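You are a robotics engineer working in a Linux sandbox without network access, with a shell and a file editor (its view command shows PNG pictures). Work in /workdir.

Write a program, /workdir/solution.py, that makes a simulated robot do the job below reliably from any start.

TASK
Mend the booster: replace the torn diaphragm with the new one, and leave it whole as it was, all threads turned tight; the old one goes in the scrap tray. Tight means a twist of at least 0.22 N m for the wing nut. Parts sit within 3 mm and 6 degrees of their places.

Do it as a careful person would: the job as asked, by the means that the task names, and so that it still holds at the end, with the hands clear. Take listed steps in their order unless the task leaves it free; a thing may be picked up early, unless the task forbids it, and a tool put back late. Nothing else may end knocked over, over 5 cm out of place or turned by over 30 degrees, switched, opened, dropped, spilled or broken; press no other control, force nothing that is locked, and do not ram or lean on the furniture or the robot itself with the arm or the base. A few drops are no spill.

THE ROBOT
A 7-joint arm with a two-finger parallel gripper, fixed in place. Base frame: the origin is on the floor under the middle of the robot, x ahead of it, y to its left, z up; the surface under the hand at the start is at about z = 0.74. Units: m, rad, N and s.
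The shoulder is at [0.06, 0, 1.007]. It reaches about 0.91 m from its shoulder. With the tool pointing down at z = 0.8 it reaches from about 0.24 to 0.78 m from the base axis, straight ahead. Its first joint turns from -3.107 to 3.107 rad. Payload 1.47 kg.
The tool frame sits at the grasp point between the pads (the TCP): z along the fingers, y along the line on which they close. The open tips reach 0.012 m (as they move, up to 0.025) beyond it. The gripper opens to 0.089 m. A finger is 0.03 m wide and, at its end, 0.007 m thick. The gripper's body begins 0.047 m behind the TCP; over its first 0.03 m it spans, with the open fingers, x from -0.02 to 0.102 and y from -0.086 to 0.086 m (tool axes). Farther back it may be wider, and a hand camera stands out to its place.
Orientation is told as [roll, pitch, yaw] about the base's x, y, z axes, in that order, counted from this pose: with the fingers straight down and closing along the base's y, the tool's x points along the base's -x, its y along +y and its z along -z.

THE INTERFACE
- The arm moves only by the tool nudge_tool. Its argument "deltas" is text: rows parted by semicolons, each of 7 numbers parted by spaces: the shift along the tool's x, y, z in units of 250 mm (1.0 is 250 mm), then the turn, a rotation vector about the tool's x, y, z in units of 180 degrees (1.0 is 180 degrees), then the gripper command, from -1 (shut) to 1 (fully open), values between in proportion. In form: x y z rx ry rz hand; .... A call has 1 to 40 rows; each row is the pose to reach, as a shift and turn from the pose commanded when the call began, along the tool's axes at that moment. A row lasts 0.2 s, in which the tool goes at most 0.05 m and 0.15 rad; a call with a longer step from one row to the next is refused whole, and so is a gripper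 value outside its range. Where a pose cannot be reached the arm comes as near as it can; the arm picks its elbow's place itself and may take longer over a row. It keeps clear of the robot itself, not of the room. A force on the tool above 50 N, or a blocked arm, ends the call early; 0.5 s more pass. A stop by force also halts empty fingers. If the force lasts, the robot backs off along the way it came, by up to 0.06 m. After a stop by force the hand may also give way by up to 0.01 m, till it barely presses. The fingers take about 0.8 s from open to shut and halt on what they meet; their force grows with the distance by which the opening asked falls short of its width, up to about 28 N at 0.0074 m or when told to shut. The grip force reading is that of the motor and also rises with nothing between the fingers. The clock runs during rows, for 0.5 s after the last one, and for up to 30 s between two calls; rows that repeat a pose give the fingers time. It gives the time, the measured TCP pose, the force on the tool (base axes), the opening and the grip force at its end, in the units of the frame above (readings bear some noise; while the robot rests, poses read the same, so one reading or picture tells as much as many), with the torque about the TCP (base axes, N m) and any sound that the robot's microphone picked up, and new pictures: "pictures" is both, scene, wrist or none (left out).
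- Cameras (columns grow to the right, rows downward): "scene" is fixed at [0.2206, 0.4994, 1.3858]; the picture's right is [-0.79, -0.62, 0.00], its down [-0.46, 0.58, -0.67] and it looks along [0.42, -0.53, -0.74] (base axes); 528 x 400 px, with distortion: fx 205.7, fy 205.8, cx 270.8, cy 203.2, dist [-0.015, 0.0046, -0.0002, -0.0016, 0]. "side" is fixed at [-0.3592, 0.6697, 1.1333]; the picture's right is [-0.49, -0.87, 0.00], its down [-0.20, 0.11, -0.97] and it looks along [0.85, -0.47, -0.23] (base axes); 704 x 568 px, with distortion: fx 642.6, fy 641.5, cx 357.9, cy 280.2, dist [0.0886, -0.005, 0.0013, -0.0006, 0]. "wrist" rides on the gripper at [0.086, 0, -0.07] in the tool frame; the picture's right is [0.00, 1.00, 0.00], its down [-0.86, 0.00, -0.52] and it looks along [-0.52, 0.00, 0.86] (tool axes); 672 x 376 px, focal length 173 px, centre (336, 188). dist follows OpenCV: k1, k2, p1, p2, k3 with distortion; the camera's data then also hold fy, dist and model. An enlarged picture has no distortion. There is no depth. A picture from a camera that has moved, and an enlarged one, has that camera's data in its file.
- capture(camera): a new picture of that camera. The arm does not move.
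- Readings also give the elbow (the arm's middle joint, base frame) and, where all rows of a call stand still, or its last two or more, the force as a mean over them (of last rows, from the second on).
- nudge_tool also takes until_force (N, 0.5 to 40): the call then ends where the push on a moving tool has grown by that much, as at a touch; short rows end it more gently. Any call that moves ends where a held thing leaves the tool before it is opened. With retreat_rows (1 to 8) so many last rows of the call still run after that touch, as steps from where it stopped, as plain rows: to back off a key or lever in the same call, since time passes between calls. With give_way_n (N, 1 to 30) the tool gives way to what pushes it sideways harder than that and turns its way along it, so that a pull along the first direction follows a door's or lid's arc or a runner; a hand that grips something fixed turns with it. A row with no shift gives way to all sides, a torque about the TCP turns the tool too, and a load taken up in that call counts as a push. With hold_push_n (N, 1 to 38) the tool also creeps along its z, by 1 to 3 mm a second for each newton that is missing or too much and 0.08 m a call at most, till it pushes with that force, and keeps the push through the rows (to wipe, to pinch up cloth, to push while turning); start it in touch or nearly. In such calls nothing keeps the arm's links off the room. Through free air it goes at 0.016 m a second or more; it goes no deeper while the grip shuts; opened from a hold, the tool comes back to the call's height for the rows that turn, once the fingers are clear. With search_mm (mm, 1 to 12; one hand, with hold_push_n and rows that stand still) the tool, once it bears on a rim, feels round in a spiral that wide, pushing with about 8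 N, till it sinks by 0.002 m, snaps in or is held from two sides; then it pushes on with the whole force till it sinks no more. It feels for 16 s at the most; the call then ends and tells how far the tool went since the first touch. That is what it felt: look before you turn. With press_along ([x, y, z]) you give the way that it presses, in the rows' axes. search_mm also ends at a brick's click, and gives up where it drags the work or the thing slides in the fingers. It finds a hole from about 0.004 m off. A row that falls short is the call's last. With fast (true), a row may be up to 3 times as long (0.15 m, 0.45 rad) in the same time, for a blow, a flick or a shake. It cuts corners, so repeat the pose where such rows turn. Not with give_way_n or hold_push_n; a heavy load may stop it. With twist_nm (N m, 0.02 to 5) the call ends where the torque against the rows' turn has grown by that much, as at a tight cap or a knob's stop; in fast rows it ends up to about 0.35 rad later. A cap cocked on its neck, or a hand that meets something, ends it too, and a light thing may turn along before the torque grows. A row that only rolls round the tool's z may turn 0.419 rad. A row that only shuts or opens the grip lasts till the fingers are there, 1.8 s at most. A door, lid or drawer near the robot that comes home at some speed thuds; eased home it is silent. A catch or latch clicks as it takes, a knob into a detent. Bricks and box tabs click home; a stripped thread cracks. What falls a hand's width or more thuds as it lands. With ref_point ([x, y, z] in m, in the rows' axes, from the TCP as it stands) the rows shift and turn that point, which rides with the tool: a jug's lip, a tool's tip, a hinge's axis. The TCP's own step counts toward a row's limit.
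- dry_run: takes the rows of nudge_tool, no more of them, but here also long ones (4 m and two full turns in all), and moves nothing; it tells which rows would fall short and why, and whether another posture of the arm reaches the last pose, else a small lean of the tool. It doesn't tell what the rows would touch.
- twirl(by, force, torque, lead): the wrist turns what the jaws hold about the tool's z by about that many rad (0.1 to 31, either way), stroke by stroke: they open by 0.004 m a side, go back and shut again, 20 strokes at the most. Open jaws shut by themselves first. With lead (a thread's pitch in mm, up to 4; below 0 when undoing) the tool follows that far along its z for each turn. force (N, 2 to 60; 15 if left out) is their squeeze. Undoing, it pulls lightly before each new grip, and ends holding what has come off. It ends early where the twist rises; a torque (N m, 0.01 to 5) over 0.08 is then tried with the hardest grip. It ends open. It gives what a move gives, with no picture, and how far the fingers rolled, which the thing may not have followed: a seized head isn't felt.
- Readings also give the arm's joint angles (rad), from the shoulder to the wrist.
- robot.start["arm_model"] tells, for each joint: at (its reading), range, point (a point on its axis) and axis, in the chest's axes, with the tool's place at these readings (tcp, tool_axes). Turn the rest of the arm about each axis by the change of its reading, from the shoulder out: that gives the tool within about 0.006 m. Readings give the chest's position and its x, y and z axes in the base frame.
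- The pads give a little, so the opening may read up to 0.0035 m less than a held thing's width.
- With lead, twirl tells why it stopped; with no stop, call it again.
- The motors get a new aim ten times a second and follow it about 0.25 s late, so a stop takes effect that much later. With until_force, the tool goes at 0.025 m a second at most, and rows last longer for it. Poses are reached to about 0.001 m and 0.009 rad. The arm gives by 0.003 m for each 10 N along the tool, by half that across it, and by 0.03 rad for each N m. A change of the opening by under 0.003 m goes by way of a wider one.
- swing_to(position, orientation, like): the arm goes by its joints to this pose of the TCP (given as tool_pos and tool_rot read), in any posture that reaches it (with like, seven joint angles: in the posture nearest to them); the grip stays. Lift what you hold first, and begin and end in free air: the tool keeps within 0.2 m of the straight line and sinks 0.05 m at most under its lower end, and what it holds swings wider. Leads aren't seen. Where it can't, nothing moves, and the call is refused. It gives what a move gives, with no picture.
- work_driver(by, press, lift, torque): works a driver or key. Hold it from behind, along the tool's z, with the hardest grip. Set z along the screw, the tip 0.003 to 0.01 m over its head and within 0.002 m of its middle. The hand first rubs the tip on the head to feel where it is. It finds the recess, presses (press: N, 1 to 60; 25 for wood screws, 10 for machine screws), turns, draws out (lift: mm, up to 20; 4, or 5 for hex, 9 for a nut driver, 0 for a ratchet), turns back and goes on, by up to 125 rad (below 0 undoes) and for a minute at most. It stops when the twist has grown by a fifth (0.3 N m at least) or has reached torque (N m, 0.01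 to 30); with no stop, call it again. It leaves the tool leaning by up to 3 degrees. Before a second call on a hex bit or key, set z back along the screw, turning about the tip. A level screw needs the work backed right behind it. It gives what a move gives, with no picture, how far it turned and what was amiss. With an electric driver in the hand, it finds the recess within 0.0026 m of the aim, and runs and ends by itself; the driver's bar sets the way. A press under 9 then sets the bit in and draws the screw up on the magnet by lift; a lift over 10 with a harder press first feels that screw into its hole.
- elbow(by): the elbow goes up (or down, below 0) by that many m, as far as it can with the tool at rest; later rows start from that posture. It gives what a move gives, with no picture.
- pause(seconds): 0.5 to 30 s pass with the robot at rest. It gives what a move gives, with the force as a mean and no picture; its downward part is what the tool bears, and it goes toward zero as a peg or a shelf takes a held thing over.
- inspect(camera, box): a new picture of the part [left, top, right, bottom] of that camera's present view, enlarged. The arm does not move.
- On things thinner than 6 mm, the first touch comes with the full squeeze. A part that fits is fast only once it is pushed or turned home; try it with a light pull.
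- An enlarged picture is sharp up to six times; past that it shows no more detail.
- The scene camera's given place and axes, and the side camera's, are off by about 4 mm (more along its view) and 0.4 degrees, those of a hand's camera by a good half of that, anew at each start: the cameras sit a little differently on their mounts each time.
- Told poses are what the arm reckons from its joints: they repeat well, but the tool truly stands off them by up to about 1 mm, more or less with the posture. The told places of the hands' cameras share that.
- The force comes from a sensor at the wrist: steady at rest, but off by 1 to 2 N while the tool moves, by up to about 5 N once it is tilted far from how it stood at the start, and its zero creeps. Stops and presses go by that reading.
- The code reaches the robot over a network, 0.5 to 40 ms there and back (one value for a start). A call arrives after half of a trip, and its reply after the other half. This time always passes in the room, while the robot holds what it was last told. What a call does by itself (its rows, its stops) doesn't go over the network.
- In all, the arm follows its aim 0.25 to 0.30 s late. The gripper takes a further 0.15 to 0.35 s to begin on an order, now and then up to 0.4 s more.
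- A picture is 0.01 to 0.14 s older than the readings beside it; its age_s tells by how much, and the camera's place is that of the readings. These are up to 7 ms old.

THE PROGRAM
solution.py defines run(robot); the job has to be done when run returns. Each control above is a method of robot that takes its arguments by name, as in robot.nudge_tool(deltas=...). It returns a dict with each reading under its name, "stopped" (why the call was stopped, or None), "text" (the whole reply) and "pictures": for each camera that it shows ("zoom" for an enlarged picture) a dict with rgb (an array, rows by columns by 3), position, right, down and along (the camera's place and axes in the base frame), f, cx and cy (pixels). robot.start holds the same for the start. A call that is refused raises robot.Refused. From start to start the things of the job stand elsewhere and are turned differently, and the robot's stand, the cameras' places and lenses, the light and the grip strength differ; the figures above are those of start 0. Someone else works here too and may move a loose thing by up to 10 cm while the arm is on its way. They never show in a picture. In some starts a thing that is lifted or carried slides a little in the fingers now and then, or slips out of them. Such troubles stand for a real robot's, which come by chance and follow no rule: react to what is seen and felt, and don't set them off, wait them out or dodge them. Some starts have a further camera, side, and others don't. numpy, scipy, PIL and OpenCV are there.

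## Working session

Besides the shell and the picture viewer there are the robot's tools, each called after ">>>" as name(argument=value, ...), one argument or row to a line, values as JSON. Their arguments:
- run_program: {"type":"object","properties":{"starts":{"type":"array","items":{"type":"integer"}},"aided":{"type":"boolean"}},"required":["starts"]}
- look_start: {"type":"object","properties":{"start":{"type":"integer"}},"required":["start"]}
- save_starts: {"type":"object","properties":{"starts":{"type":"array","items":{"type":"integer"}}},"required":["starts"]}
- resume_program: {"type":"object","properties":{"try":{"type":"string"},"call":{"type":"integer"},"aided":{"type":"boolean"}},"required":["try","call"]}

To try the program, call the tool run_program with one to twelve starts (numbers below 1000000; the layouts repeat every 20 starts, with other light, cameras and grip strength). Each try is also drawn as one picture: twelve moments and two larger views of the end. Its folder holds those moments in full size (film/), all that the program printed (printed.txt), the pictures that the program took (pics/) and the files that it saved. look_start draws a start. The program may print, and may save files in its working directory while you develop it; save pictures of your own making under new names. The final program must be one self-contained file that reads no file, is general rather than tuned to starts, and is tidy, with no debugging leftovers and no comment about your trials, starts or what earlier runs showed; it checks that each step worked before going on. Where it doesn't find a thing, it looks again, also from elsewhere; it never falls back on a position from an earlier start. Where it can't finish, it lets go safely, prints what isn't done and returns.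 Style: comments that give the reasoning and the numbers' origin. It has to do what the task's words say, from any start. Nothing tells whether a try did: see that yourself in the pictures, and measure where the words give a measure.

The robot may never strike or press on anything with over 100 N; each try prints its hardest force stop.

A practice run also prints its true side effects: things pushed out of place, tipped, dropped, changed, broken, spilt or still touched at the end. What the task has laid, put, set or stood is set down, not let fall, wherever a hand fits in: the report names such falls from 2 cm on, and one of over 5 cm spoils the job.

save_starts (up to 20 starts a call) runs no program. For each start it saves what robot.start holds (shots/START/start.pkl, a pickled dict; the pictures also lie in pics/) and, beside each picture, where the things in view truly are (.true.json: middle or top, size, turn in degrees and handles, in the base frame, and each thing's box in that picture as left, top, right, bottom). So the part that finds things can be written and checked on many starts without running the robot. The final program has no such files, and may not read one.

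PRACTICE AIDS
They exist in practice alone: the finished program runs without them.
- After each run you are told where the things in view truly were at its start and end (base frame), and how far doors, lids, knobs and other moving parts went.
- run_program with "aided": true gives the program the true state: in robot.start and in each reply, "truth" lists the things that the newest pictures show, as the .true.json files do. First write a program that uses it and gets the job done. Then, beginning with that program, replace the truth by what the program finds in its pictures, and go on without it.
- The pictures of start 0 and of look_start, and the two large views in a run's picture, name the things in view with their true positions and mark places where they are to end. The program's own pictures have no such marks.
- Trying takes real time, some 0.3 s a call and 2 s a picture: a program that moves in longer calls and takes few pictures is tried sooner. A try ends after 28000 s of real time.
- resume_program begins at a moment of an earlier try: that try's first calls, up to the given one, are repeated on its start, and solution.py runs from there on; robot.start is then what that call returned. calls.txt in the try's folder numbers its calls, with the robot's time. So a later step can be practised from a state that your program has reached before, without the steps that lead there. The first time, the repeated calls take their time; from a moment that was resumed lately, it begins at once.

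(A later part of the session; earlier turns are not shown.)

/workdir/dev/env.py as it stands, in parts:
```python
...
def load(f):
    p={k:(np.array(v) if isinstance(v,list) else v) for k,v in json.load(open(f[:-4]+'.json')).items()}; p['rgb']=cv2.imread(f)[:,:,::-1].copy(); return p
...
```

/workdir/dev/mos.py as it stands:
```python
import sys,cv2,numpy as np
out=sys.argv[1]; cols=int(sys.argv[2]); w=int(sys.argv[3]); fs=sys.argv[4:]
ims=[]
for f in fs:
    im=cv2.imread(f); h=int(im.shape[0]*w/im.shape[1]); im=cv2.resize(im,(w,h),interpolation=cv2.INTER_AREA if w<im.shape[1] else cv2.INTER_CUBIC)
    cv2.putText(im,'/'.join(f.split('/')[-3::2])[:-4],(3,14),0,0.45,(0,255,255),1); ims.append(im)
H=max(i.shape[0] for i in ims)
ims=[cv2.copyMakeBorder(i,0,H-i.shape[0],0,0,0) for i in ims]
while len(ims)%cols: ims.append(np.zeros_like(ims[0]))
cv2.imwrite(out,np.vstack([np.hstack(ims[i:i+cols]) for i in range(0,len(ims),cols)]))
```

```bash
cd /workdir; tail -n 150 runs/010_start0/printed.txt
```

```text
 460.1 c225   take valve plate
 460.1 c225     find valve plate
 463.5 c227         locate v36 PLATE (-219.4 20.9 0.0 y-0.0 t0.0) q0.79 moved [-0.    0.5   0.    0.    0.    0.02]
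 463.5 c227     best_grasp valve plate ->  (-219.4 20.9 24.3 y-0.0 t0.0) w72
 467.5 c230     settle (-219.4 20.9 44.3 y-0.0 t0.0) ->  (-219.5 20.9 43.4 y0.0 t0.2) F[0.5 0.1 0.3] Tz-0.01 w71.7 j7 -0.88
 468.9 c231     glide 0.7647 -> True (-218.8 21.2 23.8 y0.0 t0.2) F[0.5 0.  0.3] Tz0.00 w71.7 j7 -0.86
 470.6 c232     shut_on valve plate ->  (-218.5 21.1 23.8 y0.0 t0.2) F[0.6 0.1 0.2] Tz0.00 w51.9 j7 -0.86
 471.6 c233     glide 0.7747 -> True (-219.0 21.5 34.1 y-0.1 t0.1) F[ 0.4  0.1 -0.5] Tz-0.01 w51.9 j7 -0.87
 471.6 c233   insert valve plate 158.8000 90.0000
 475.9 c236         locate v37 PLATE (0.4 -0.1 183.4 y0.1 t0.1) q0.81 moved [-0.07 -0.16  0.45 -0.   -0.17  0.07]
 475.9 c236         locate v37 PLATE (0.4 -0.1 183.4 y0.1 t0.2) q0.81 moved [-0.02 -0.15  0.4  -0.   -0.21  0.06]
 475.9 c236     check_hold  ->  [ -1.    -0.16 -23.32  -0.    -0.     0.05] truth [0.364, 0.364, 0.93] y-45.0 t0
 477.2 c237     settle (1.0 0.2 190.1 y-0.1 t0.0) ->  (1.4 0.1 189.8 y0.0 t0.1) F[0.5 0.  0.1] Tz-0.01 w51.9 j7 -1.47
 479.8 c238     touch_down 0.9225 -> False (1.6 0.7 177.3 y0.0 t0.1) F[ 0.4  0.2 -0.7] Tz-0.01 w51.9 j7 -1.46
 484.9 c239     touch_down 0.8537 -> True (1.8 0.6 113.9 y0.0 t0.1) F[0.2 0.  0.5] Tz-0.01 w51.9 j7 -1.42
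 490.5 c244     locate v38 PLATE (0.7 0.5 90.1 y0.0 t0.3) q0.81 moved [-0.07  0.05 -0.4   0.09 -0.22 -0.02]
 490.5 c244 put_on pump head
 490.5 c244   take pump head
 490.5 c244     find pump head
 496.9 c247         locate v39 HEAD (160.6 -119.9 0.0 y180.0 t0.0) q0.71 moved [0.09 0.03 0.   0.   0.   0.02]
 496.9 c247     best_grasp pump head ->  (160.6 -119.9 48.8 y180.0 t0.0) w48
 500.7 c250     settle (160.6 -119.9 64.6 y180.0 t0.0) ->  (160.9 -120.3 64.3 y180.0 t0.2) F[0.2 0.3 0.1] Tz-0.01 w48.9 j7 1.24
 502.1 c251     glide 0.7892 -> True (160.7 -119.9 49.0 y180.0 t0.1) F[ 0.7  0.2 -0.1] Tz0.00 w48.9 j7 1.26
 503.9 c252     shut_on pump head ->  (160.7 -120.1 48.8 y180.0 t0.1) F[ 0.4  0.  -0.1] Tz-0.01 w27.9 j7 1.26
 504.8 c253     glide 0.7992 -> True (160.5 -120.3 58.8 y180.0 t0.1) F[ 0.5 -0.2 -1. ] Tz-0.01 w27.9 j7 1.25
 504.8 c253   insert pump head 158.8000 104.0000
 512.1 c257         locate v40 HEAD (0.2 -0.2 182.6 y-0.2 t0.5) q0.75 moved [-0.15 -0.13 -0.32  0.   -0.43 -0.07]
 512.1 c257         locate v40 HEAD (0.2 -0.2 182.6 y-0.2 t0.4) q0.75 moved [-0.15 -0.14 -0.32  0.   -0.41 -0.07]
 512.1 c257     check_hold  ->  [  0.25  -0.13 -49.09   0.    -0.54  -0.06] truth [0.364, 0.364, 0.939] y-45.0 t0
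 513.4 c258     settle (0.2 0.1 215.9 y0.1 t0.5) ->  (0.2 0.2 216.0 y-0.2 t0.6) F[ 0.2 -0.2 -0.6] Tz0.00 w27.9 j7 -1.48
 516.0 c259     touch_down 0.9483 -> False (0.6 0.1 202.8 y-0.2 t0.6) F[ 0.3  0.1 -0.7] Tz0.00 w27.9 j7 -1.48
 520.4 c260     touch_down 0.8935 -> True (0.4 0.8 153.1 y-0.1 t0.4) F[-0.2 -0.5  0.5] Tz-0.01 w27.9 j7 -1.46
 526.0 c265     locate v41 HEAD (0.2 0.7 103.8 y-0.1 t0.2) q0.75 moved [-0.17  0.05 -0.22  0.1  -0.1   0.08]
 526.0 c265 put_on clamp bar
 526.0 c265   take clamp bar
 526.0 c265     find clamp bar
 529.5 c267         locate v42 BAR (-160.6 -60.6 0.0 y0.2 t0.0) q0.63 moved [-0.52 -0.59  0.    0.    0.    0.06]
 529.5 c267     best_grasp clamp bar ->  (-160.6 -60.6 27.0 y0.2 t0.0) w40
 534.2 c270     settle (-160.6 -60.6 43.0 y0.2 t0.0) ->  (-160.7 -60.8 42.4 y0.3 t0.3) F[0.5 0.1 0. ] Tz-0.01 w40.5 j7 -0.93
 535.5 c271     glide 0.7674 -> True (-159.9 -60.2 26.1 y0.3 t0.3) F[ 0.3  0.3 -0.4] Tz0.01 w40.5 j7 -0.91
 537.3 c272     shut_on clamp bar ->  (-159.9 -60.2 26.2 y0.3 t0.3) F[ 0. -0. -0.] Tz0.00 w20.1 j7 -0.91
 538.2 c273     glide 0.7774 -> True (-159.9 -60.7 36.2 y0.3 t0.3) F[ 0.5 -0.4 -0.3] Tz-0.01 w20.1 j7 -0.92
 538.2 c273   insert clamp bar 158.8000 136.0000
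 542.8 c276         locate v43 BAR (0.6 0.3 183.5 y0.1 t0.2) q0.81 moved [ 0.27 -0.27  0.68  0.    0.16  0.29]
 542.8 c276         locate v43 BAR (3.0 0.7 180.5 y-0.2 t1.9) q0.74 moved [ 2.48  0.17 -2.27  0.   -1.86 -0.02]
 542.8 c276     check_hold  ->  [ -0.44  -0.27 -25.48   0.23   0.27   0.22] truth [0.365, 0.364, 0.928] y-45.0 t0
 544.0 c277     settle (0.3 0.4 192.3 y-0.2 t0.4) ->  (0.1 0.3 191.7 y-0.1 t0.3) F[ 0.  -0.3 -0.7] Tz-0.01 w20.1 j7 -1.46
 546.6 c278     touch_down 0.9247 -> False (0.3 0.4 179.1 y-0.1 t0.3) F[ 0.3  0.  -0.3] Tz-0.01 w20.1 j7 -1.46
 549.3 c279     touch_down 0.9019 -> True (0.4 0.8 162.1 y-0.1 t0.4) F[0.3 0.1 0.8] Tz-0.01 w20.1 j7 -1.45
 554.9 c284     locate v44 BAR (0.7 0.6 136.1 y0.3 t0.2) q0.80 moved [ 0.75  0.23 -0.47 -0.06  0.01  0.19]
 554.9 c284 screw_on first wing nut
 554.9 c284   take first wing nut
 554.9 c284     find first wing nut
 561.4 c287         locate v45 NUT (60.4 -100.5 0.0 y-180.0 t0.0) q0.72 moved [-0.2   0.14  0.    0.    0.   -0.19]
 561.4 c287     best_grasp first wing nut ->  (60.4 -100.5 27.5 y-180.0 t0.0) w34
 566.2 c290     settle (60.4 -100.5 54.3 y-180.0 t0.0) ->  (60.1 -100.8 54.4 y-179.9 t0.1) F[ 0.4 -0.2  0.2] Tz0.00 w34.8 j7 1.53
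 567.9 c291     glide 0.7679 -> True (59.9 -100.1 27.4 y-179.9 t0.1) F[0.2 0.1 0.3] Tz0.00 w34.8 j7 1.62
 569.7 c292     shut_on first wing nut ->  (59.9 -100.2 27.3 y-179.9 t0.1) F[ 0.2 -0.1  0.1] Tz0.00 w14.7 j7 1.62
 570.6 c293     glide 0.7779 -> True (60.4 -100.3 37.3 y-179.9 t0.1) F[ 0.1  0.1 -0.1] Tz-0.01 w14.7 j7 1.58
 570.6 c293   insert first wing nut 158.8000 152.1000
 578.5 c297         locate v46 NUT (-36.9 0.6 182.6 y9.1 t2.5) q0.76 moved [-0.32  0.1  -0.29 -0.01  2.75 -0.18]
 578.5 c297         locate v46 NUT (-38.4 0.0 184.0 y9.2 t3.5) q0.71 moved [-1.81 -0.15  1.04 -0.93  3.62 -0.05]
 578.5 c297     check_hold  ->  [ -1.13   0.1  -27.52   0.11   2.75  -0.23] truth [0.338, 0.391, 0.933] y144.0 t0 [0.278, 0.449, 0.751] y134.0 t0
 580.0 c298     settle (-36.2 -0.1 194.3 y9.2 t2.7) ->  (-36.5 -0.2 194.0 y9.1 t2.6) F[ 0.1 -0.1  0. ] Tz-0.01 w14.7 j7 -1.49
 582.8 c299     touch_down 0.9268 -> True (-36.2 0.9 184.3 y9.1 t2.6) F[ 0.  -0.3  0.6] Tz-0.01 w14.7 j7 -1.49
 584.8 c300     touch_down 0.9227 -> False (-35.4 0.3 179.5 y9.0 t2.6) F[ 0.8 -2.7  2.6] Tz0.01 w14.7 j7 -1.48
 586.5 c301     touch_down 0.9201 -> True (-35.4 0.2 179.5 y9.1 t2.6) F[ 0.1 -0.5  1.1] Tz-0.01 w14.7 j7 -1.49
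 599.4 c305   turn_nut first wing nut -3.1416 -> True (-35.3 0.4 178.5 y-171.1 t0.2) F[ 1.7 -1.7  0.7] Tz0.02 w14.7 j7 1.60
 606.9 c307   turn_nut first wing nut -3.1416 -> True (-35.6 0.2 177.8 y-170.7 t0.3) F[0.  0.4 0. ] Tz-0.01 w14.7 j7 1.59
 608.8 c309   holds_to_thread  -> True (-35.6 0.2 177.8 y-170.6 t0.2) F[-0.3 -0.3 -0.2] Tz-0.02 w14.7 j7 1.59
 615.9 c311   turn_nut first wing nut -3.1416 -> True (-35.5 0.3 177.3 y-171.1 t0.3) F[ 1.2 -2.4  0.3] Tz0.03 w14.7 j7 1.60
 623.0 c313   turn_nut first wing nut -3.1416 -> True (-35.6 0.3 176.9 y-171.1 t0.3) F[ 1.6 -2.2  0.7] Tz0.02 w14.7 j7 1.61
 629.6 c315   turn_nut first wing nut -3.1416 -> True (-36.0 0.3 176.5 y-170.9 t0.2) F[0.2 0.1 0. ] Tz0.02 w14.7 j7 1.60
 636.9 c317   turn_nut first wing nut -3.1416 -> True (-35.5 0.5 175.9 y-170.9 t0.2) F[ 1.5 -2.2  0.3] Tz0.00 w14.7 j7 1.60
 644.0 c319   turn_nut first wing nut -3.1416 -> True (-35.9 0.5 175.4 y-170.9 t0.2) F[ 0.7 -2.3  0.7] Tz0.02 w14.7 j7 1.61
 650.6 c321   turn_nut first wing nut -3.1416 -> True (-35.8 0.2 174.9 y-170.7 t0.2) F[-0.6  0.1  0.6] Tz0.03 w14.7 j7 1.60
 657.5 c323   turn_nut first wing nut -3.1416 -> True (-35.4 0.1 174.8 y-171.2 t0.2) F[ 1.1 -2.2 -0.1] Tz0.00 w14.7 j7 1.61
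 664.8 c325   turn_nut first wing nut -3.1416 -> True (-35.9 0.4 174.2 y-170.9 t0.2) F[-0.4  0.  -0.1] Tz0.03 w14.7 j7 1.61
 671.7 c327   turn_nut first wing nut -3.1416 -> True (-35.9 0.4 173.7 y-171.0 t0.1) F[0.5 0.6 0.1] Tz-0.01 w14.7 j7 1.61
 678.9 c329   turn_nut first wing nut -3.1416 -> True (-35.4 0.3 173.3 y-171.0 t0.2) F[ 1.  -2.2  0. ] Tz0.01 w14.7 j7 1.61
 686.8 c331   turn_nut first wing nut -3.1416 -> True (-35.8 0.2 172.7 y-170.8 t0.1) F[ 0.5  1.2 -1.8] Tz-0.04 w14.7 j7 1.61
 694.8 c333   turn_nut first wing nut -3.1416 -> True (-35.9 0.1 174.0 y-171.2 t0.2) F[ 0.4 -1.9  3.3] Tz0.03 w14.7 j7 1.61
 701.9 c335   turn_nut first wing nut -3.1416 -> True (-35.4 0.5 173.2 y-171.0 t0.1) F[ 0.9 -1.9  0.7] Tz0.03 w14.7 j7 1.61
 710.0 c337       !! ['stopped in row 8: the torque grew by the amount asked; the commanded pose is now the measured one']
 710.0 c337   turn_nut first wing nut -3.1416 -> False (-35.6 0.3 172.8 y-167.9 t0.4) F[ 0.1 -0.4  0.4] Tz-0.05 w14.7 j7 1.56
 712.8 c339 screw_on second wing nut
 712.8 c339   take second wing nut
 712.8 c339     find second wing nut
 718.9 c342         locate v47 NUT (-120.2 0.1 0.0 y-1.6 t0.0) q0.69 moved [-0.11  0.08  0.    0.    0.   -1.29]
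 718.9 c342     best_grasp second wing nut ->  (-120.2 0.1 27.5 y-1.6 t0.0) w34
 723.5 c345     settle (-120.2 0.1 54.3 y-1.6 t0.0) ->  (-120.6 -0.1 53.9 y-1.4 t0.1) F[-0.3 -0.2  0.6] Tz0.00 w33.9 j7 -1.00
 725.3 c346     glide 0.7679 -> True (-120.4 -0.4 27.4 y-1.4 t0.1) F[-0.1 -0.3  0.1] Tz-0.01 w33.9 j7 -0.96
 727.0 c347     shut_on second wing nut ->  (-120.1 0.8 27.5 y-1.4 t0.1) F[-0.3  0.   0. ] Tz-0.01 w14.7 j7 -0.96
 728.0 c348     glide 0.7779 -> True (-120.6 0.1 38.0 y-1.4 t0.1) F[-0.5  0.   0.1] Tz-0.01 w14.7 j7 -0.98
 728.0 c348   insert second wing nut 158.8000 152.1000
 732.9 c351         locate v48 NUT (39.9 0.7 181.3 y0.6 t1.8) q0.75 moved [ 3.53 -0.02 -1.78 -0.01 -2.    0.22]
 732.9 c351         locate v48 NUT (39.7 0.7 181.5 y0.6 t1.6) q0.76 moved [ 3.31 -0.01 -1.59 -0.01 -1.79  0.18]
 732.9 c351     check_hold  ->  [  3.74  -0.02 -29.24  -0.12  -2.     0.02] truth [0.339, 0.39, 0.894] y-39.0 t0 [0.39, 0.339, 0.934] y136.0 t1
 734.4 c352     settle (33.3 -0.1 196.2 y0.6 t2.0) ->  (33.2 0.5 195.9 y0.7 t2.1) F[-0.5 -0.1 -0.3] Tz-0.01 w14.7 j7 -1.59
 736.9 c353     touch_down 0.9286 -> False (33.4 0.9 185.8 y0.7 t2.1) F[-1.5 -0.5  3.8] Tz-0.01 w14.7 j7 -1.58
 738.5 c354     touch_down 0.9219 -> True (33.4 1.2 185.9 y0.7 t2.1) F[-0.9 -0.3  1.1] Tz0.00 w14.7 j7 -1.58
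 740.3 c355     touch_down 0.9243 -> True (33.4 1.3 185.9 y0.7 t2.0) F[-0.4  0.   0.6] Tz-0.01 w14.7 j7 -1.58
 745.3 c356         !! ['the tool went since the first touch: [0.0008, -0.0033, -0.0049]', 'stopped in row 23: it sank and bears again, or is held from two sides; the commanded pose is now the measured one']
 745.3 c356     feel_in  -> True (36.2 -0.6 181.1 y0.7 t1.9) F[-0.7 -0.6  6.9] Tz0.00 w14.7 j7 -1.58
 758.5 c360   turn_nut second wing nut -3.1416 -> True (36.2 0.4 178.8 y-179.7 t0.2) F[-0.4 -0.3  2. ] Tz0.00 w14.7 j7 1.60
 765.0 c362   turn_nut second wing nut -3.1416 -> True (36.2 0.5 178.7 y-179.5 t0.1) F[-0.3 -1.1  2.2] Tz-0.01 w14.7 j7 1.59
 767.0 c364   holds_to_thread  -> False (36.5 0.4 179.2 y-179.3 t0.1) F[-0.1  0.2  2. ] Tz-0.01 w14.7 j7 1.59
Could not screw on the second wing nut: the second wing nut did not take the thread
 767.0 c364 let_go 
 769.5 c366 screw_on second wing nut
 769.5 c366   take second wing nut
 769.5 c366     find second wing nut
 775.7 c369         locate v49 NUT (37.5 -0.2 150.6 y175.6 t0.0) q0.78 moved [-1.52  0.26  0.    0.    0.   -5.02]
 775.7 c369     best_grasp second wing nut ->  (37.5 -0.2 178.1 y-4.4 t0.0) w34
 779.8 c372     settle (37.5 -0.2 204.9 y-4.4 t0.0) ->  (37.5 0.0 204.6 y-4.5 t0.3) F[0.  0.4 0.2] Tz-0.01 w34.5 j7 -1.48
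 781.5 c373     glide 0.9185 -> True (37.7 -0.1 176.9 y-4.5 t0.2) F[-0.1  0.   0.2] Tz-0.01 w34.5 j7 -1.46
 783.3 c374     shut_on second wing nut ->  (37.6 -0.4 178.5 y-4.5 t0.1) F[-0.8 -0.1  0.8] Tz-0.01 w14.7 j7 -1.46
 783.3 c374     unscrew second wing nut
 784.0 c375       turn_nut second wing nut 0.0836 -> True (37.5 -0.6 178.3 y0.2 t0.2) F[-1.5 -0.6  2.2] Tz-0.04 w14.7 j7 -1.55
Could not screw on the second wing nut: the fingers missed the second wing nut
 788.5 c376 let_go 
 791.0 c378 screw_on second wing nut
 791.0 c378   take second wing nut
 791.0 c378     find second wing nut
 797.1 c381         locate v50 NUT (37.6 0.0 150.6 y176.5 t0.0) q0.61 moved [-0.11 -0.26  0.    0.    0.   -3.86]
 797.1 c381     best_grasp second wing nut ->  (37.6 0.0 178.1 y-3.5 t0.0) w34
 801.2 c384     settle (37.6 0.0 204.9 y-3.5 t0.0) ->  (37.3 0.4 204.7 y-3.5 t0.0) F[-0.1 -0.2  0.2] Tz0.00 w33.9 j7 -1.49
 802.9 c385     glide 0.9185 -> True (37.5 0.5 177.4 y-3.5 t0.1) F[-0.3  0.1  0.3] Tz-0.01 w33.9 j7 -1.48
Could not screw on the second wing nut: the fingers missed the second wing nut
 804.7 c386 let_go 
 807.2 c388 screw_on second wing nut
 807.2 c388   take second wing nut
 807.2 c388     find second wing nut
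 810.1 c391         locate v51 NUT (37.3 -0.2 150.6 y175.3 t0.0) q0.60 moved [ 0.31  0.27  0.    0.    0.   -1.21]
 810.1 c391     best_grasp second wing nut ->  (37.3 -0.2 178.1 y-4.7 t0.0) w34
 814.2 c394     settle (37.3 -0.2 204.9 y-4.7 t0.0) ->  (37.0 0.1 204.4 y-4.5 t0.1) F[-0.2 -0.1  0.1] Tz0.00 w34.5 j7 -1.47
 815.9 c395     glide 0.9185 -> True (37.3 0.6 177.8 y-4.5 t0.1) F[ 0.  -0.3  0. ] Tz0.00 w34.5 j7 -1.46
Could not screw on the second wing nut: the fingers missed the second wing nut
 817.7 c396 let_go 
 820.2 c398 screw_on second wing nut
 820.2 c398   take second wing nut
 820.2 c398     find second wing nut
 823.1 c401         locate v52 NUT (37.7 0.1 150.6 y174.8 t0.0) q0.62 moved [-0.35 -0.33  0.    0.    0.   -0.53]
 823.1 c401     best_grasp second wing nut ->  (37.7 0.1 178.1 y-5.2 t0.0) w34
 828.1 c405     settle (37.7 0.1 204.9 y-5.2 t0.0) ->  (37.8 -0.2 204.3 y-5.1 t0.1) F[-0.2 -0.2  0.7] Tz-0.01 w34.5 j7 -1.46
 829.9 c406     glide 0.9185 -> True (38.3 0.1 177.6 y-5.1 t0.1) F[-0.2  0.   0. ] Tz0.00 w34.5 j7 -1.46
Could not screw on the second wing nut: the fingers missed the second wing nut
 831.5 c407 let_go 
Not done: screw on the second wing nut; tighten the first wing nut; tighten the second wing nut; stand clear
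cpu 17
```

```bash
cd /workdir; ls runs/010_start0 | head -30; ls runs/010_start0/film; sed -n 1,75p runs/010_start0/printed.txt
```

```text
bench.png
calls.txt
film
film.png
log.pkl
pics
printed.txt
solution.py
view001.jpg
view002.jpg
view003.jpg
view004.jpg
view005.jpg
view006.jpg
view007.jpg
view008.jpg
view009.jpg
view010.jpg
view011.jpg
view012.jpg
view013.jpg
view014.jpg
view015.jpg
view016.jpg
view017.jpg
view018.jpg
view019.jpg
view020.jpg
view021.jpg
view022.jpg
00_0s.png
01_28s.png
02_70s.png
03_97s.png
04_147s.png
05_189s.png
06_273s.png
07_339s.png
08_467s.png
09_580s.png
10_763s.png
11_834s.png
   0.0 c0   survey 
   0.0 c0       locate v1 WHOLE_PUMP (360.5 367.0 740.0 y-44.7 t0.0) q0.59 moved [ 1.09 -0.34  0.    0.    0.    0.34]
  10.2 c3         locate v2 WHOLE_PUMP (2.9 -4.5 -5.9 y-0.2 t0.0) q0.57 moved [ 2.88 -4.52 -5.9   0.    0.   -0.2 ]
  13.7 c6         locate v4 WHOLE_PUMP (8.6 -0.2 -4.0 y-0.4 t0.0) q0.54 moved [ 8.6  -0.24 -3.98  0.    0.   -0.42]
  17.1 c9         locate v6 WHOLE_PUMP (4.5 4.9 -4.3 y-0.2 t0.0) q0.70 moved [ 4.52  4.93 -4.32  0.    0.   -0.22]
  20.6 c11        locate v7 WHOLE_PUMP (4.6 4.6 -4.2 y-0.3 t0.0) q0.64 moved [ 4.58  4.62 -4.19  0.    0.   -0.26]
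  27.8 c14      touch_down 0.9117 -> True (0.3 0.6 175.3 y-89.8 t0.2) F[ 0.  -0.2  0.8] Tz-0.01 w0.0 j7 0.10
  29.0 c15    calibrate (360.5 367.0 740.0 y-44.7 t0.0) ->  pump [363.31 364.4  740.43   0.     0.   -44.7 ] mount [-4.4   1.64 -4.19 -0.15 -0.37 -4.26]
  29.0 c15      locate v5 TRAY (236.8 13.6 0.0 y0.0 t0.0) q0.52 moved [ 4.79 -2.39  0.    0.    0.    0.01]
  29.0 c15      locate v8 TRAY (236.5 7.0 0.0 y-0.5 t0.0) q0.60 moved [ 4.47 -0.96  0.    0.    0.   -0.45]
  29.0 c15      locate v3 NEW_DIAPHRAGM (-120.9 -126.5 0.0 y13.8 t0.0) q0.87 moved [ 0.61  2.13  0.    0.    0.   -1.17]
  29.0 c15      locate v3 NEW_DIAPHRAGM (8.4 0.1 0.0 y67.4 t0.0) q0.50 moved [ 0.28 -0.58  0.    0.    0.   -7.62]
  29.0 c15      locate v5 NEW_DIAPHRAGM (-121.7 -126.1 0.0 y14.4 t0.0) q0.84 moved [-1.1  -1.01  0.    0.    0.   -0.62]
  29.0 c15      locate v8 NEW_DIAPHRAGM (-121.2 -127.0 0.0 y14.4 t0.0) q0.87 moved [ 0.11  1.69  0.    0.    0.   -0.56]
  29.0 c15  take_off first wing nut
  29.0 c15    take first wing nut
  29.0 c15      find first wing nut
  35.3 c17          locate v9 NUT (-35.4 -0.0 146.0 y-0.5 t0.0) q0.82 moved [ 0.6  -0.03  0.    0.    0.   -0.54]
  35.3 c17      best_grasp first wing nut ->  (-35.4 -0.0 173.5 y-0.5 t0.0) w34
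  39.6 c20      settle (-35.4 -0.0 200.3 y-0.5 t0.0) ->  (-35.6 -0.2 200.2 y-0.5 t0.2) F[0.  0.2 0.1] Tz-0.01 w34.5 j7 -1.39
  41.4 c21      glide 0.9139 -> True (-34.9 0.0 173.2 y-0.5 t0.1) F[ 0.   0.1 -0.2] Tz0.00 w34.5 j7 -1.38
  43.1 c22      shut_on first wing nut ->  (-34.9 0.2 173.1 y-0.5 t0.1) F[ 0.5  0.5 -0. ] Tz-0.01 w14.7 j7 -1.38
  43.1 c22      unscrew first wing nut
  43.9 c23        turn_nut first wing nut 0.1689 -> True (-34.7 0.4 173.1 y9.1 t0.1) F[0.8 0.4 0.2] Tz-0.04 w14.7 j7 -1.55
  50.8 c25        turn_nut first wing nut 3.1416 -> True (-36.5 0.3 173.4 y9.2 t0.1) F[-1.8  2.8  0.3] Tz-0.04 w14.4 j7 -1.54
  57.6 c27        turn_nut first wing nut 3.1416 -> True (-36.2 0.2 173.9 y9.1 t0.1) F[-1.4  2.1  0.6] Tz-0.05 w14.4 j7 -1.54
  65.1 c29        turn_nut first wing nut 3.1416 -> True (-36.5 0.2 174.8 y9.2 t0.1) F[-0.7  2.   0.2] Tz-0.04 w14.4 j7 -1.54
  71.9 c31        turn_nut first wing nut 3.1416 -> True (-35.9 0.3 175.0 y9.2 t0.1) F[ 0.1 -0.3  0.4] Tz-0.04 w14.4 j7 -1.53
  78.7 c33        turn_nut first wing nut 3.1416 -> True (-36.4 0.3 176.1 y9.5 t0.1) F[-2.   1.5  0.1] Tz-0.04 w14.4 j7 -1.53
  85.5 c35        turn_nut first wing nut 3.1416 -> True (-36.2 0.3 176.2 y9.0 t0.2) F[ 0.9 -0.1 -0.2] Tz-0.03 w14.4 j7 -1.52
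  92.1 c37        turn_nut first wing nut 3.1416 -> True (-36.2 0.3 176.5 y8.9 t0.1) F[-0.3 -0.1  0.2] Tz0.00 w14.4 j7 -1.52
  99.0 c39        turn_nut first wing nut 3.1416 -> True (-36.3 0.3 177.2 y9.3 t0.0) F[-1.5  2.4  0. ] Tz-0.02 w14.4 j7 -1.53
 106.2 c41        turn_nut first wing nut 3.1416 -> True (-36.5 0.2 177.7 y9.1 t0.2) F[-1.9  1.9  0.2] Tz-0.05 w14.4 j7 -1.53
 113.7 c43        turn_nut first wing nut 3.1416 -> True (-36.1 0.3 177.9 y9.3 t0.0) F[ 0.  -0.1  0.3] Tz-0.03 w14.4 j7 -1.53
 120.5 c45        turn_nut first wing nut 3.1416 -> True (-36.2 0.3 178.5 y9.5 t0.1) F[-1.6  2.3 -0.3] Tz-0.04 w14.4 j7 -1.53
 122.4 c47        holds_to_thread  -> True (-36.1 0.3 178.5 y9.5 t0.1) F[-1.3  2.2 -0.2] Tz0.00 w14.4 j7 -1.53
 129.2 c49        turn_nut first wing nut 3.1416 -> True (-36.1 0.2 178.8 y9.2 t0.2) F[-1.3  1.9  0.2] Tz0.02 w14.4 j7 -1.53
 131.1 c51        holds_to_thread  -> True (-36.1 0.2 178.8 y9.3 t0.2) F[-1.2  2.  -0.3] Tz0.01 w14.4 j7 -1.53
 137.7 c53        turn_nut first wing nut 3.1416 -> True (-36.1 0.5 179.4 y9.2 t0.2) F[0.4 0.2 0. ] Tz-0.01 w14.4 j7 -1.52
 139.6 c55        holds_to_thread  -> False (-35.9 0.3 179.8 y9.1 t0.0) F[-0.5  0.8 -0.1] Tz0.00 w14.4 j7 -1.52
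 140.8 c56      glide 0.9349 -> True (-35.6 -0.1 194.1 y9.1 t0.2) F[ 0.  -0.4 -0.1] Tz-0.01 w14.4 j7 -1.53
 140.8 c56    park first wing nut
 148.4 c59      set_down (60.0 -100.0 0.0 y-180.0 t0.0)
 148.4 c60            locate v10 NUT (59.5 -100.0 183.7 y163.1 t0.5) q0.81 moved [  0.91  -0.02   0.62  -0.05  -0.35 -17.16]
 148.4 c60            locate v10 NUT (48.6 -103.2 189.1 y-137.7 t8.9) q0.27 moved [10.95  2.74  5.82 -2.94 -8.51 41.99]
 148.4 c60        check_hold  ->  [  1.34  -0.15 -27.04  -0.05  -0.35 -17.13] truth [0.336, 0.25, 0.934] y-63.0 t0 [0.39, 0.339, 0.897] y-45.0 t0
 157.0 c63        touch_down 0.7675 -> True (61.8 -99.9 27.5 y-162.7 t0.5) F[ 0.1 -0.2  0.5] Tz0.00 w14.4 j7 1.35
 160.1 c65    find first wing nut
 163.3 c67        locate v11 NUT (60.2 -100.3 0.0 y-179.8 t0.0) q0.73 moved [-0.16  0.32  0.    0.    0.    0.2 ]
 163.3 c67  take_off second wing nut
 163.3 c67    take second wing nut
 163.3 c67      find second wing nut
 169.5 c70          locate v12 NUT (36.6 -0.1 146.0 y0.7 t0.0) q0.89 moved [ 0.64 -0.07  0.    0.    0.    0.69]
 169.5 c70      best_grasp second wing nut ->  (36.6 -0.1 173.5 y0.7 t0.0) w34
 173.6 c73      settle (36.6 -0.1 200.3 y0.7 t0.0) ->  (36.6 0.1 200.3 y0.5 t0.3) F[-0.1  0.1  0.1] Tz0.00 w34.5 j7 -1.55
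 175.3 c74      glide 0.9139 -> True (36.8 0.0 173.5 y0.4 t0.3) F[0.1 0.1 0. ] Tz0.00 w34.5 j7 -1.54
 177.1 c75      shut_on second wing nut ->  (36.8 -0.1 173.5 y0.4 t0.3) F[-0.1  0.   0.2] Tz0.00 w14.7 j7 -1.54
 177.1 c75      unscrew second wing nut
 177.9 c76        turn_nut second wing nut 0.0100 -> True (36.9 -0.1 173.5 y1.0 t0.3) F[-0.6 -0.6  0.1] Tz-0.12 w14.7 j7 -1.55
 184.6 c78        turn_nut second wing nut 3.1416 -> True (35.7 -0.1 173.4 y1.5 t0.2) F[-1.9  2.   0.3] Tz-0.03 w14.4 j7 -1.56
 191.2 c80        turn_nut second wing nut 3.1416 -> True (35.3 0.2 174.0 y1.5 t0.1) F[-1.5  2.3  0. ] Tz-0.01 w14.4 j7 -1.56
 197.8 c82        turn_nut second wing nut 3.1416 -> True (35.4 0.2 174.5 y1.4 t0.2) F[-1.6  2.1  0.6] Tz-0.03 w14.4 j7 -1.56
 204.9 c84        turn_nut second wing nut 3.1416 -> True (36.2 0.1 175.2 y1.2 t0.2) F[0.4 0.2 0.6] Tz-0.03 w14.4 j7 -1.55
 211.5 c86        turn_nut second wing nut 3.1416 -> True (36.3 0.0 175.7 y1.3 t0.1) F[0.6 0.1 0.3] Tz0.00 w14.4 j7 -1.56
 218.0 c88        turn_nut second wing nut 3.1416 -> True (35.9 -0.2 176.0 y1.4 t0.1) F[-1.2  1.9  0.2] Tz-0.03 w14.4 j7 -1.56
 224.8 c90        turn_nut second wing nut 3.1416 -> True (36.1 0.1 177.2 y1.2 t0.2) F[ 0.  -0.1  0.5] Tz0.00 w14.4 j7 -1.55
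 231.3 c92        turn_nut second wing nut 3.1416 -> True (35.4 -0.1 177.1 y1.3 t0.1) F[-2.   1.9  0.4] Tz-0.01 w14.4 j7 -1.56
 238.0 c94        turn_nut second wing nut 3.1416 -> True (35.8 -0.1 177.5 y1.5 t0.2) F[-1.7  1.8  0.5] Tz-0.03 w14.4 j7 -1.56
 244.6 c96        turn_nut second wing nut 3.1416 -> True (35.8 -0.1 178.2 y1.6 t0.2) F[-0.8  1.8  0.1] Tz-0.03 w14.4 j7 -1.56
 251.2 c98        turn_nut second wing nut 3.1416 -> True (35.8 -0.3 178.8 y1.4 t0.3) F[-1.5  2.2  0.2] Tz-0.03 w14.4 j7 -1.56
 253.1 c100       holds_to_thread  -> True (35.8 -0.3 178.8 y1.5 t0.3) F[-1.   2.2 -0.1] Tz0.01 w14.4 j7 -1.56
 260.1 c102       turn_nut second wing nut 3.1416 -> True (35.8 -0.2 179.2 y1.4 t0.1) F[-1.   2.1 -0.1] Tz-0.04 w14.4 j7 -1.56
 262.0 c104       holds_to_thread  -> True (35.8 -0.2 179.2 y1.4 t0.1) F[-1.5  2.1  0.1] Tz0.01 w14.4 j7 -1.56
 268.3 c106       turn_nut second wing nut 3.1416 -> True (36.2 -0.1 179.4 y1.4 t0.3) F[-0.4  0.2  0.4] Tz-0.01 w14.4 j7 -1.55
 270.2 c108       holds_to_thread  -> False (35.9 0.2 179.7 y1.3 t0.2) F[-0.2  0.1  0.1] Tz0.00 w14.4 j7 -1.55
```

```bash
cd /workdir; python3 dev/mos.py v/a.png 2 700 runs/010_start0/view048.jpg runs/010_start0/view049.jpg runs/010_start0/view050.jpg runs/010_start0/view052.jpg
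```

```text
(no output)
```

View /workdir/v/a.png

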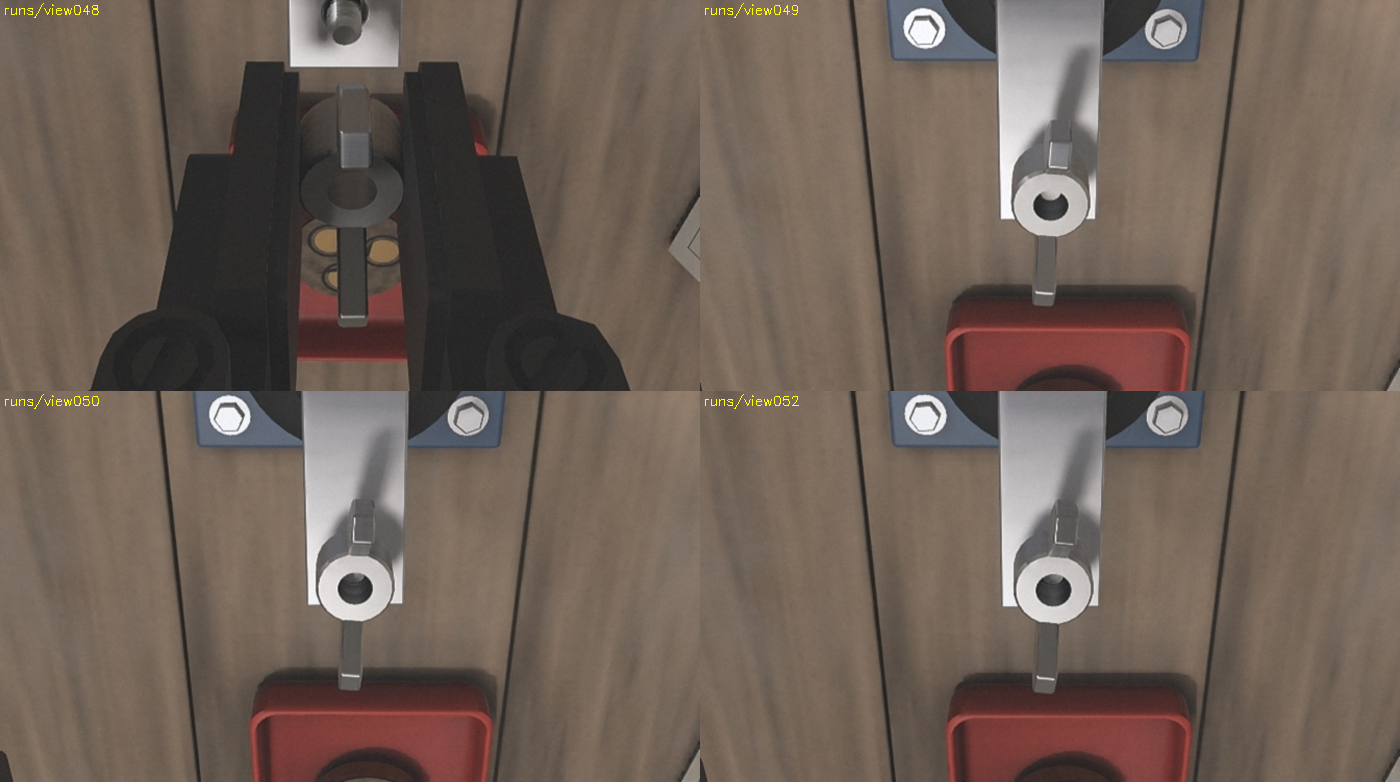

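```bash
cd /workdir; ls runs/010_start0/pics | tail -5; python3 - <<'E'
import pickle
L=pickle.load(open('runs/010_start0/log.pkl','rb'))
for e in L:
    if e[0]=='view' and e[1] in (9,44,46,47,48,49,52):
        print(e[1]); 
        for t in e[7]:
            if t['name'] in ('wing nut','clamp bar','pump head','valve plate','diaphragm'): print('   ',t)
E
python3 -c "
from PIL import Image
print(Image.open('/workdir/runs/010_start0/film/11_834s.png').size, Image.open('/workdir/runs/010_start0/film.png').size)"
```

```text
430_zoom.png
441_zoom.json
441_zoom.png
451_zoom.json
451_zoom.png
9
    {'name': 'diaphragm', 'centre': [0.189, 0.36, 0.749], 'size': [0.052, 0.052, 0.018], 'yaw': 89.0, 'tilt': 0, 'foot_top_z': [0.74, 0.758]}
    {'name': 'valve plate', 'centre': [0.364, 0.364, 0.837], 'size': [0.089, 0.052, 0.014], 'yaw': -45.0, 'tilt': 0, 'foot_top_z': [0.83, 0.844]}
    {'name': 'pump head', 'centre': [0.364, 0.364, 0.86], 'size': [0.089, 0.092, 0.032], 'yaw': -45.0, 'tilt': 0, 'foot_top_z': [0.844, 0.876]}
    {'name': 'clamp bar', 'centre': [0.364, 0.364, 0.881], 'size': [0.094, 0.02, 0.01], 'yaw': -45.0, 'tilt': 0, 'foot_top_z': [0.876, 0.886]}
    {'name': 'wing nut', 'centre': [0.339, 0.39, 0.897], 'size': [0.036, 0.015, 0.022], 'yaw': -45.0, 'tilt': 0, 'foot_top_z': [0.886, 0.908]}
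    {'name': 'wing nut', 'centre': [0.39, 0.339, 0.897], 'size': [0.036, 0.015, 0.022], 'yaw': -45.0, 'tilt': 0, 'foot_top_z': [0.886, 0.908]}
44
    {'name': 'diaphragm', 'centre': [0.364, 0.364, 0.821], 'size': [0.052, 0.052, 0.018], 'yaw': 76.0, 'tilt': 0, 'foot_top_z': [0.812, 0.83]}
    {'name': 'valve plate', 'centre': [0.365, 0.364, 0.837], 'size': [0.089, 0.052, 0.014], 'yaw': -45.0, 'tilt': 0, 'foot_top_z': [0.83, 0.844]}
    {'name': 'pump head', 'centre': [0.365, 0.365, 0.86], 'size': [0.089, 0.092, 0.032], 'yaw': -45.0, 'tilt': 0, 'foot_top_z': [0.844, 0.876]}
    {'name': 'clamp bar', 'centre': [0.365, 0.364, 0.881], 'size': [0.094, 0.02, 0.01], 'yaw': -45.0, 'tilt': 0, 'foot_top_z': [0.876, 0.886]}
    {'name': 'wing nut', 'centre': [0.337, 0.25, 0.751], 'size': [0.036, 0.015, 0.022], 'yaw': -45.0, 'tilt': 0, 'foot_top_z': [0.74, 0.762]}
    {'name': 'wing nut', 'centre': [0.278, 0.449, 0.751], 'size': [0.036, 0.015, 0.022], 'yaw': 134.0, 'tilt': 0, 'foot_top_z': [0.74, 0.762]}
46
    {'name': 'diaphragm', 'centre': [0.364, 0.364, 0.821], 'size': [0.052, 0.052, 0.018], 'yaw': 76.0, 'tilt': 0, 'foot_top_z': [0.812, 0.83]}
    {'name': 'valve plate', 'centre': [0.365, 0.364, 0.837], 'size': [0.089, 0.052, 0.014], 'yaw': -45.0, 'tilt': 0, 'foot_top_z': [0.83, 0.844]}
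    {'name': 'pump head', 'centre': [0.365, 0.365, 0.86], 'size': [0.089, 0.092, 0.032], 'yaw': -45.0, 'tilt': 0, 'foot_top_z': [0.844, 0.876]}
    {'name': 'clamp bar', 'centre': [0.365, 0.364, 0.881], 'size': [0.094, 0.02, 0.01], 'yaw': -45.0, 'tilt': 0, 'foot_top_z': [0.876, 0.886]}
    {'name': 'wing nut', 'centre': [0.338, 0.391, 0.933], 'size': [0.036, 0.015, 0.022], 'yaw': 144.0, 'tilt': 0, 'foot_top_z': [0.922, 0.945]}
    {'name': 'wing nut', 'centre': [0.278, 0.449, 0.751], 'size': [0.036, 0.015, 0.022], 'yaw': 134.0, 'tilt': 0, 'foot_top_z': [0.74, 0.762]}
47
    {'name': 'diaphragm', 'centre': [0.364, 0.364, 0.821], 'size': [0.052, 0.052, 0.018], 'yaw': 76.0, 'tilt': 0, 'foot_top_z': [0.812, 0.83]}
    {'name': 'valve plate', 'centre': [0.365, 0.364, 0.837], 'size': [0.089, 0.052, 0.014], 'yaw': -45.0, 'tilt': 0, 'foot_top_z': [0.83, 0.844]}
    {'name': 'pump head', 'centre': [0.365, 0.364, 0.86], 'size': [0.089, 0.092, 0.032], 'yaw': -45.0, 'tilt': 0, 'foot_top_z': [0.844, 0.876]}
    {'name': 'clamp bar', 'centre': [0.364, 0.364, 0.883], 'size': [0.094, 0.02, 0.01], 'yaw': -44.0, 'tilt': 9, 'foot_top_z': [0.871, 0.895]}
    {'name': 'wing nut', 'centre': [0.339, 0.39, 0.894], 'size': [0.036, 0.015, 0.022], 'yaw': -39.0, 'tilt': 0, 'foot_top_z': [0.883, 0.905]}
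    {'name': 'wing nut', 'centre': [0.278, 0.449, 0.751], 'size': [0.036, 0.015, 0.022], 'yaw': 134.0, 'tilt': 0, 'foot_top_z': [0.74, 0.762]}
48
    {'name': 'diaphragm', 'centre': [0.364, 0.364, 0.821], 'size': [0.052, 0.052, 0.018], 'yaw': 76.0, 'tilt': 0, 'foot_top_z': [0.812, 0.83]}
    {'name': 'valve plate', 'centre': [0.365, 0.364, 0.837], 'size': [0.089, 0.052, 0.014], 'yaw': -45.0, 'tilt': 0, 'foot_top_z': [0.83, 0.844]}
    {'name': 'pump head', 'centre': [0.365, 0.364, 0.86], 'size': [0.089, 0.092, 0.032], 'yaw': -45.0, 'tilt': 0, 'foot_top_z': [0.844, 0.876]}
    {'name': 'clamp bar', 'centre': [0.364, 0.364, 0.883], 'size': [0.094, 0.02, 0.01], 'yaw': -44.0, 'tilt': 9, 'foot_top_z': [0.871, 0.895]}
    {'name': 'wing nut', 'centre': [0.339, 0.39, 0.894], 'size': [0.036, 0.015, 0.022], 'yaw': -39.0, 'tilt': 0, 'foot_top_z': [0.883, 0.905]}
    {'name': 'wing nut', 'centre': [0.39, 0.339, 0.934], 'size': [0.036, 0.015, 0.022], 'yaw': 136.0, 'tilt': 1, 'foot_top_z': [0.923, 0.945]}
49
    {'name': 'diaphragm', 'centre': [0.364, 0.364, 0.821], 'size': [0.052, 0.052, 0.018], 'yaw': 76.0, 'tilt': 0, 'foot_top_z': [0.812, 0.83]}
    {'name': 'valve plate', 'centre': [0.365, 0.364, 0.837], 'size': [0.089, 0.052, 0.014], 'yaw': -45.0, 'tilt': 0, 'foot_top_z': [0.83, 0.844]}
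    {'name': 'pump head', 'centre': [0.365, 0.364, 0.86], 'size': [0.089, 0.092, 0.032], 'yaw': -45.0, 'tilt': 0, 'foot_top_z': [0.844, 0.876]}
    {'name': 'clamp bar', 'centre': [0.364, 0.364, 0.882], 'size': [0.094, 0.02, 0.01], 'yaw': -45.0, 'tilt': 7, 'foot_top_z': [0.872, 0.893]}
    {'name': 'wing nut', 'centre': [0.339, 0.39, 0.895], 'size': [0.036, 0.015, 0.022], 'yaw': -28.0, 'tilt': 1, 'foot_top_z': [0.883, 0.906]}
    {'name': 'wing nut', 'centre': [0.39, 0.339, 0.903], 'size': [0.036, 0.015, 0.022], 'yaw': -50.0, 'tilt': 0, 'foot_top_z': [0.892, 0.914]}
52
    {'name': 'diaphragm', 'centre': [0.364, 0.364, 0.821], 'size': [0.052, 0.052, 0.018], 'yaw': 76.0, 'tilt': 0, 'foot_top_z': [0.812, 0.83]}
    {'name': 'valve plate', 'centre': [0.365, 0.364, 0.837], 'size': [0.089, 0.052, 0.014], 'yaw': -45.0, 'tilt': 0, 'foot_top_z': [0.83, 0.844]}
    {'name': 'pump head', 'centre': [0.365, 0.364, 0.86], 'size': [0.089, 0.092, 0.032], 'yaw': -45.0, 'tilt': 0, 'foot_top_z': [0.844, 0.876]}
    {'name': 'clamp bar', 'centre': [0.364, 0.364, 0.883], 'size': [0.094, 0.02, 0.01], 'yaw': -45.0, 'tilt': 9, 'foot_top_z': [0.871, 0.895]}
    {'name': 'wing nut', 'centre': [0.339, 0.39, 0.894], 'size': [0.036, 0.015, 0.022], 'yaw': -29.0, 'tilt': 0, 'foot_top_z': [0.883, 0.905]}
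    {'name': 'wing nut', 'centre': [0.389, 0.339, 0.905], 'size': [0.036, 0.015, 0.022], 'yaw': -51.0, 'tilt': 6, 'foot_top_z': [0.892, 0.917]}
(640, 400) (1280, 1000)
```

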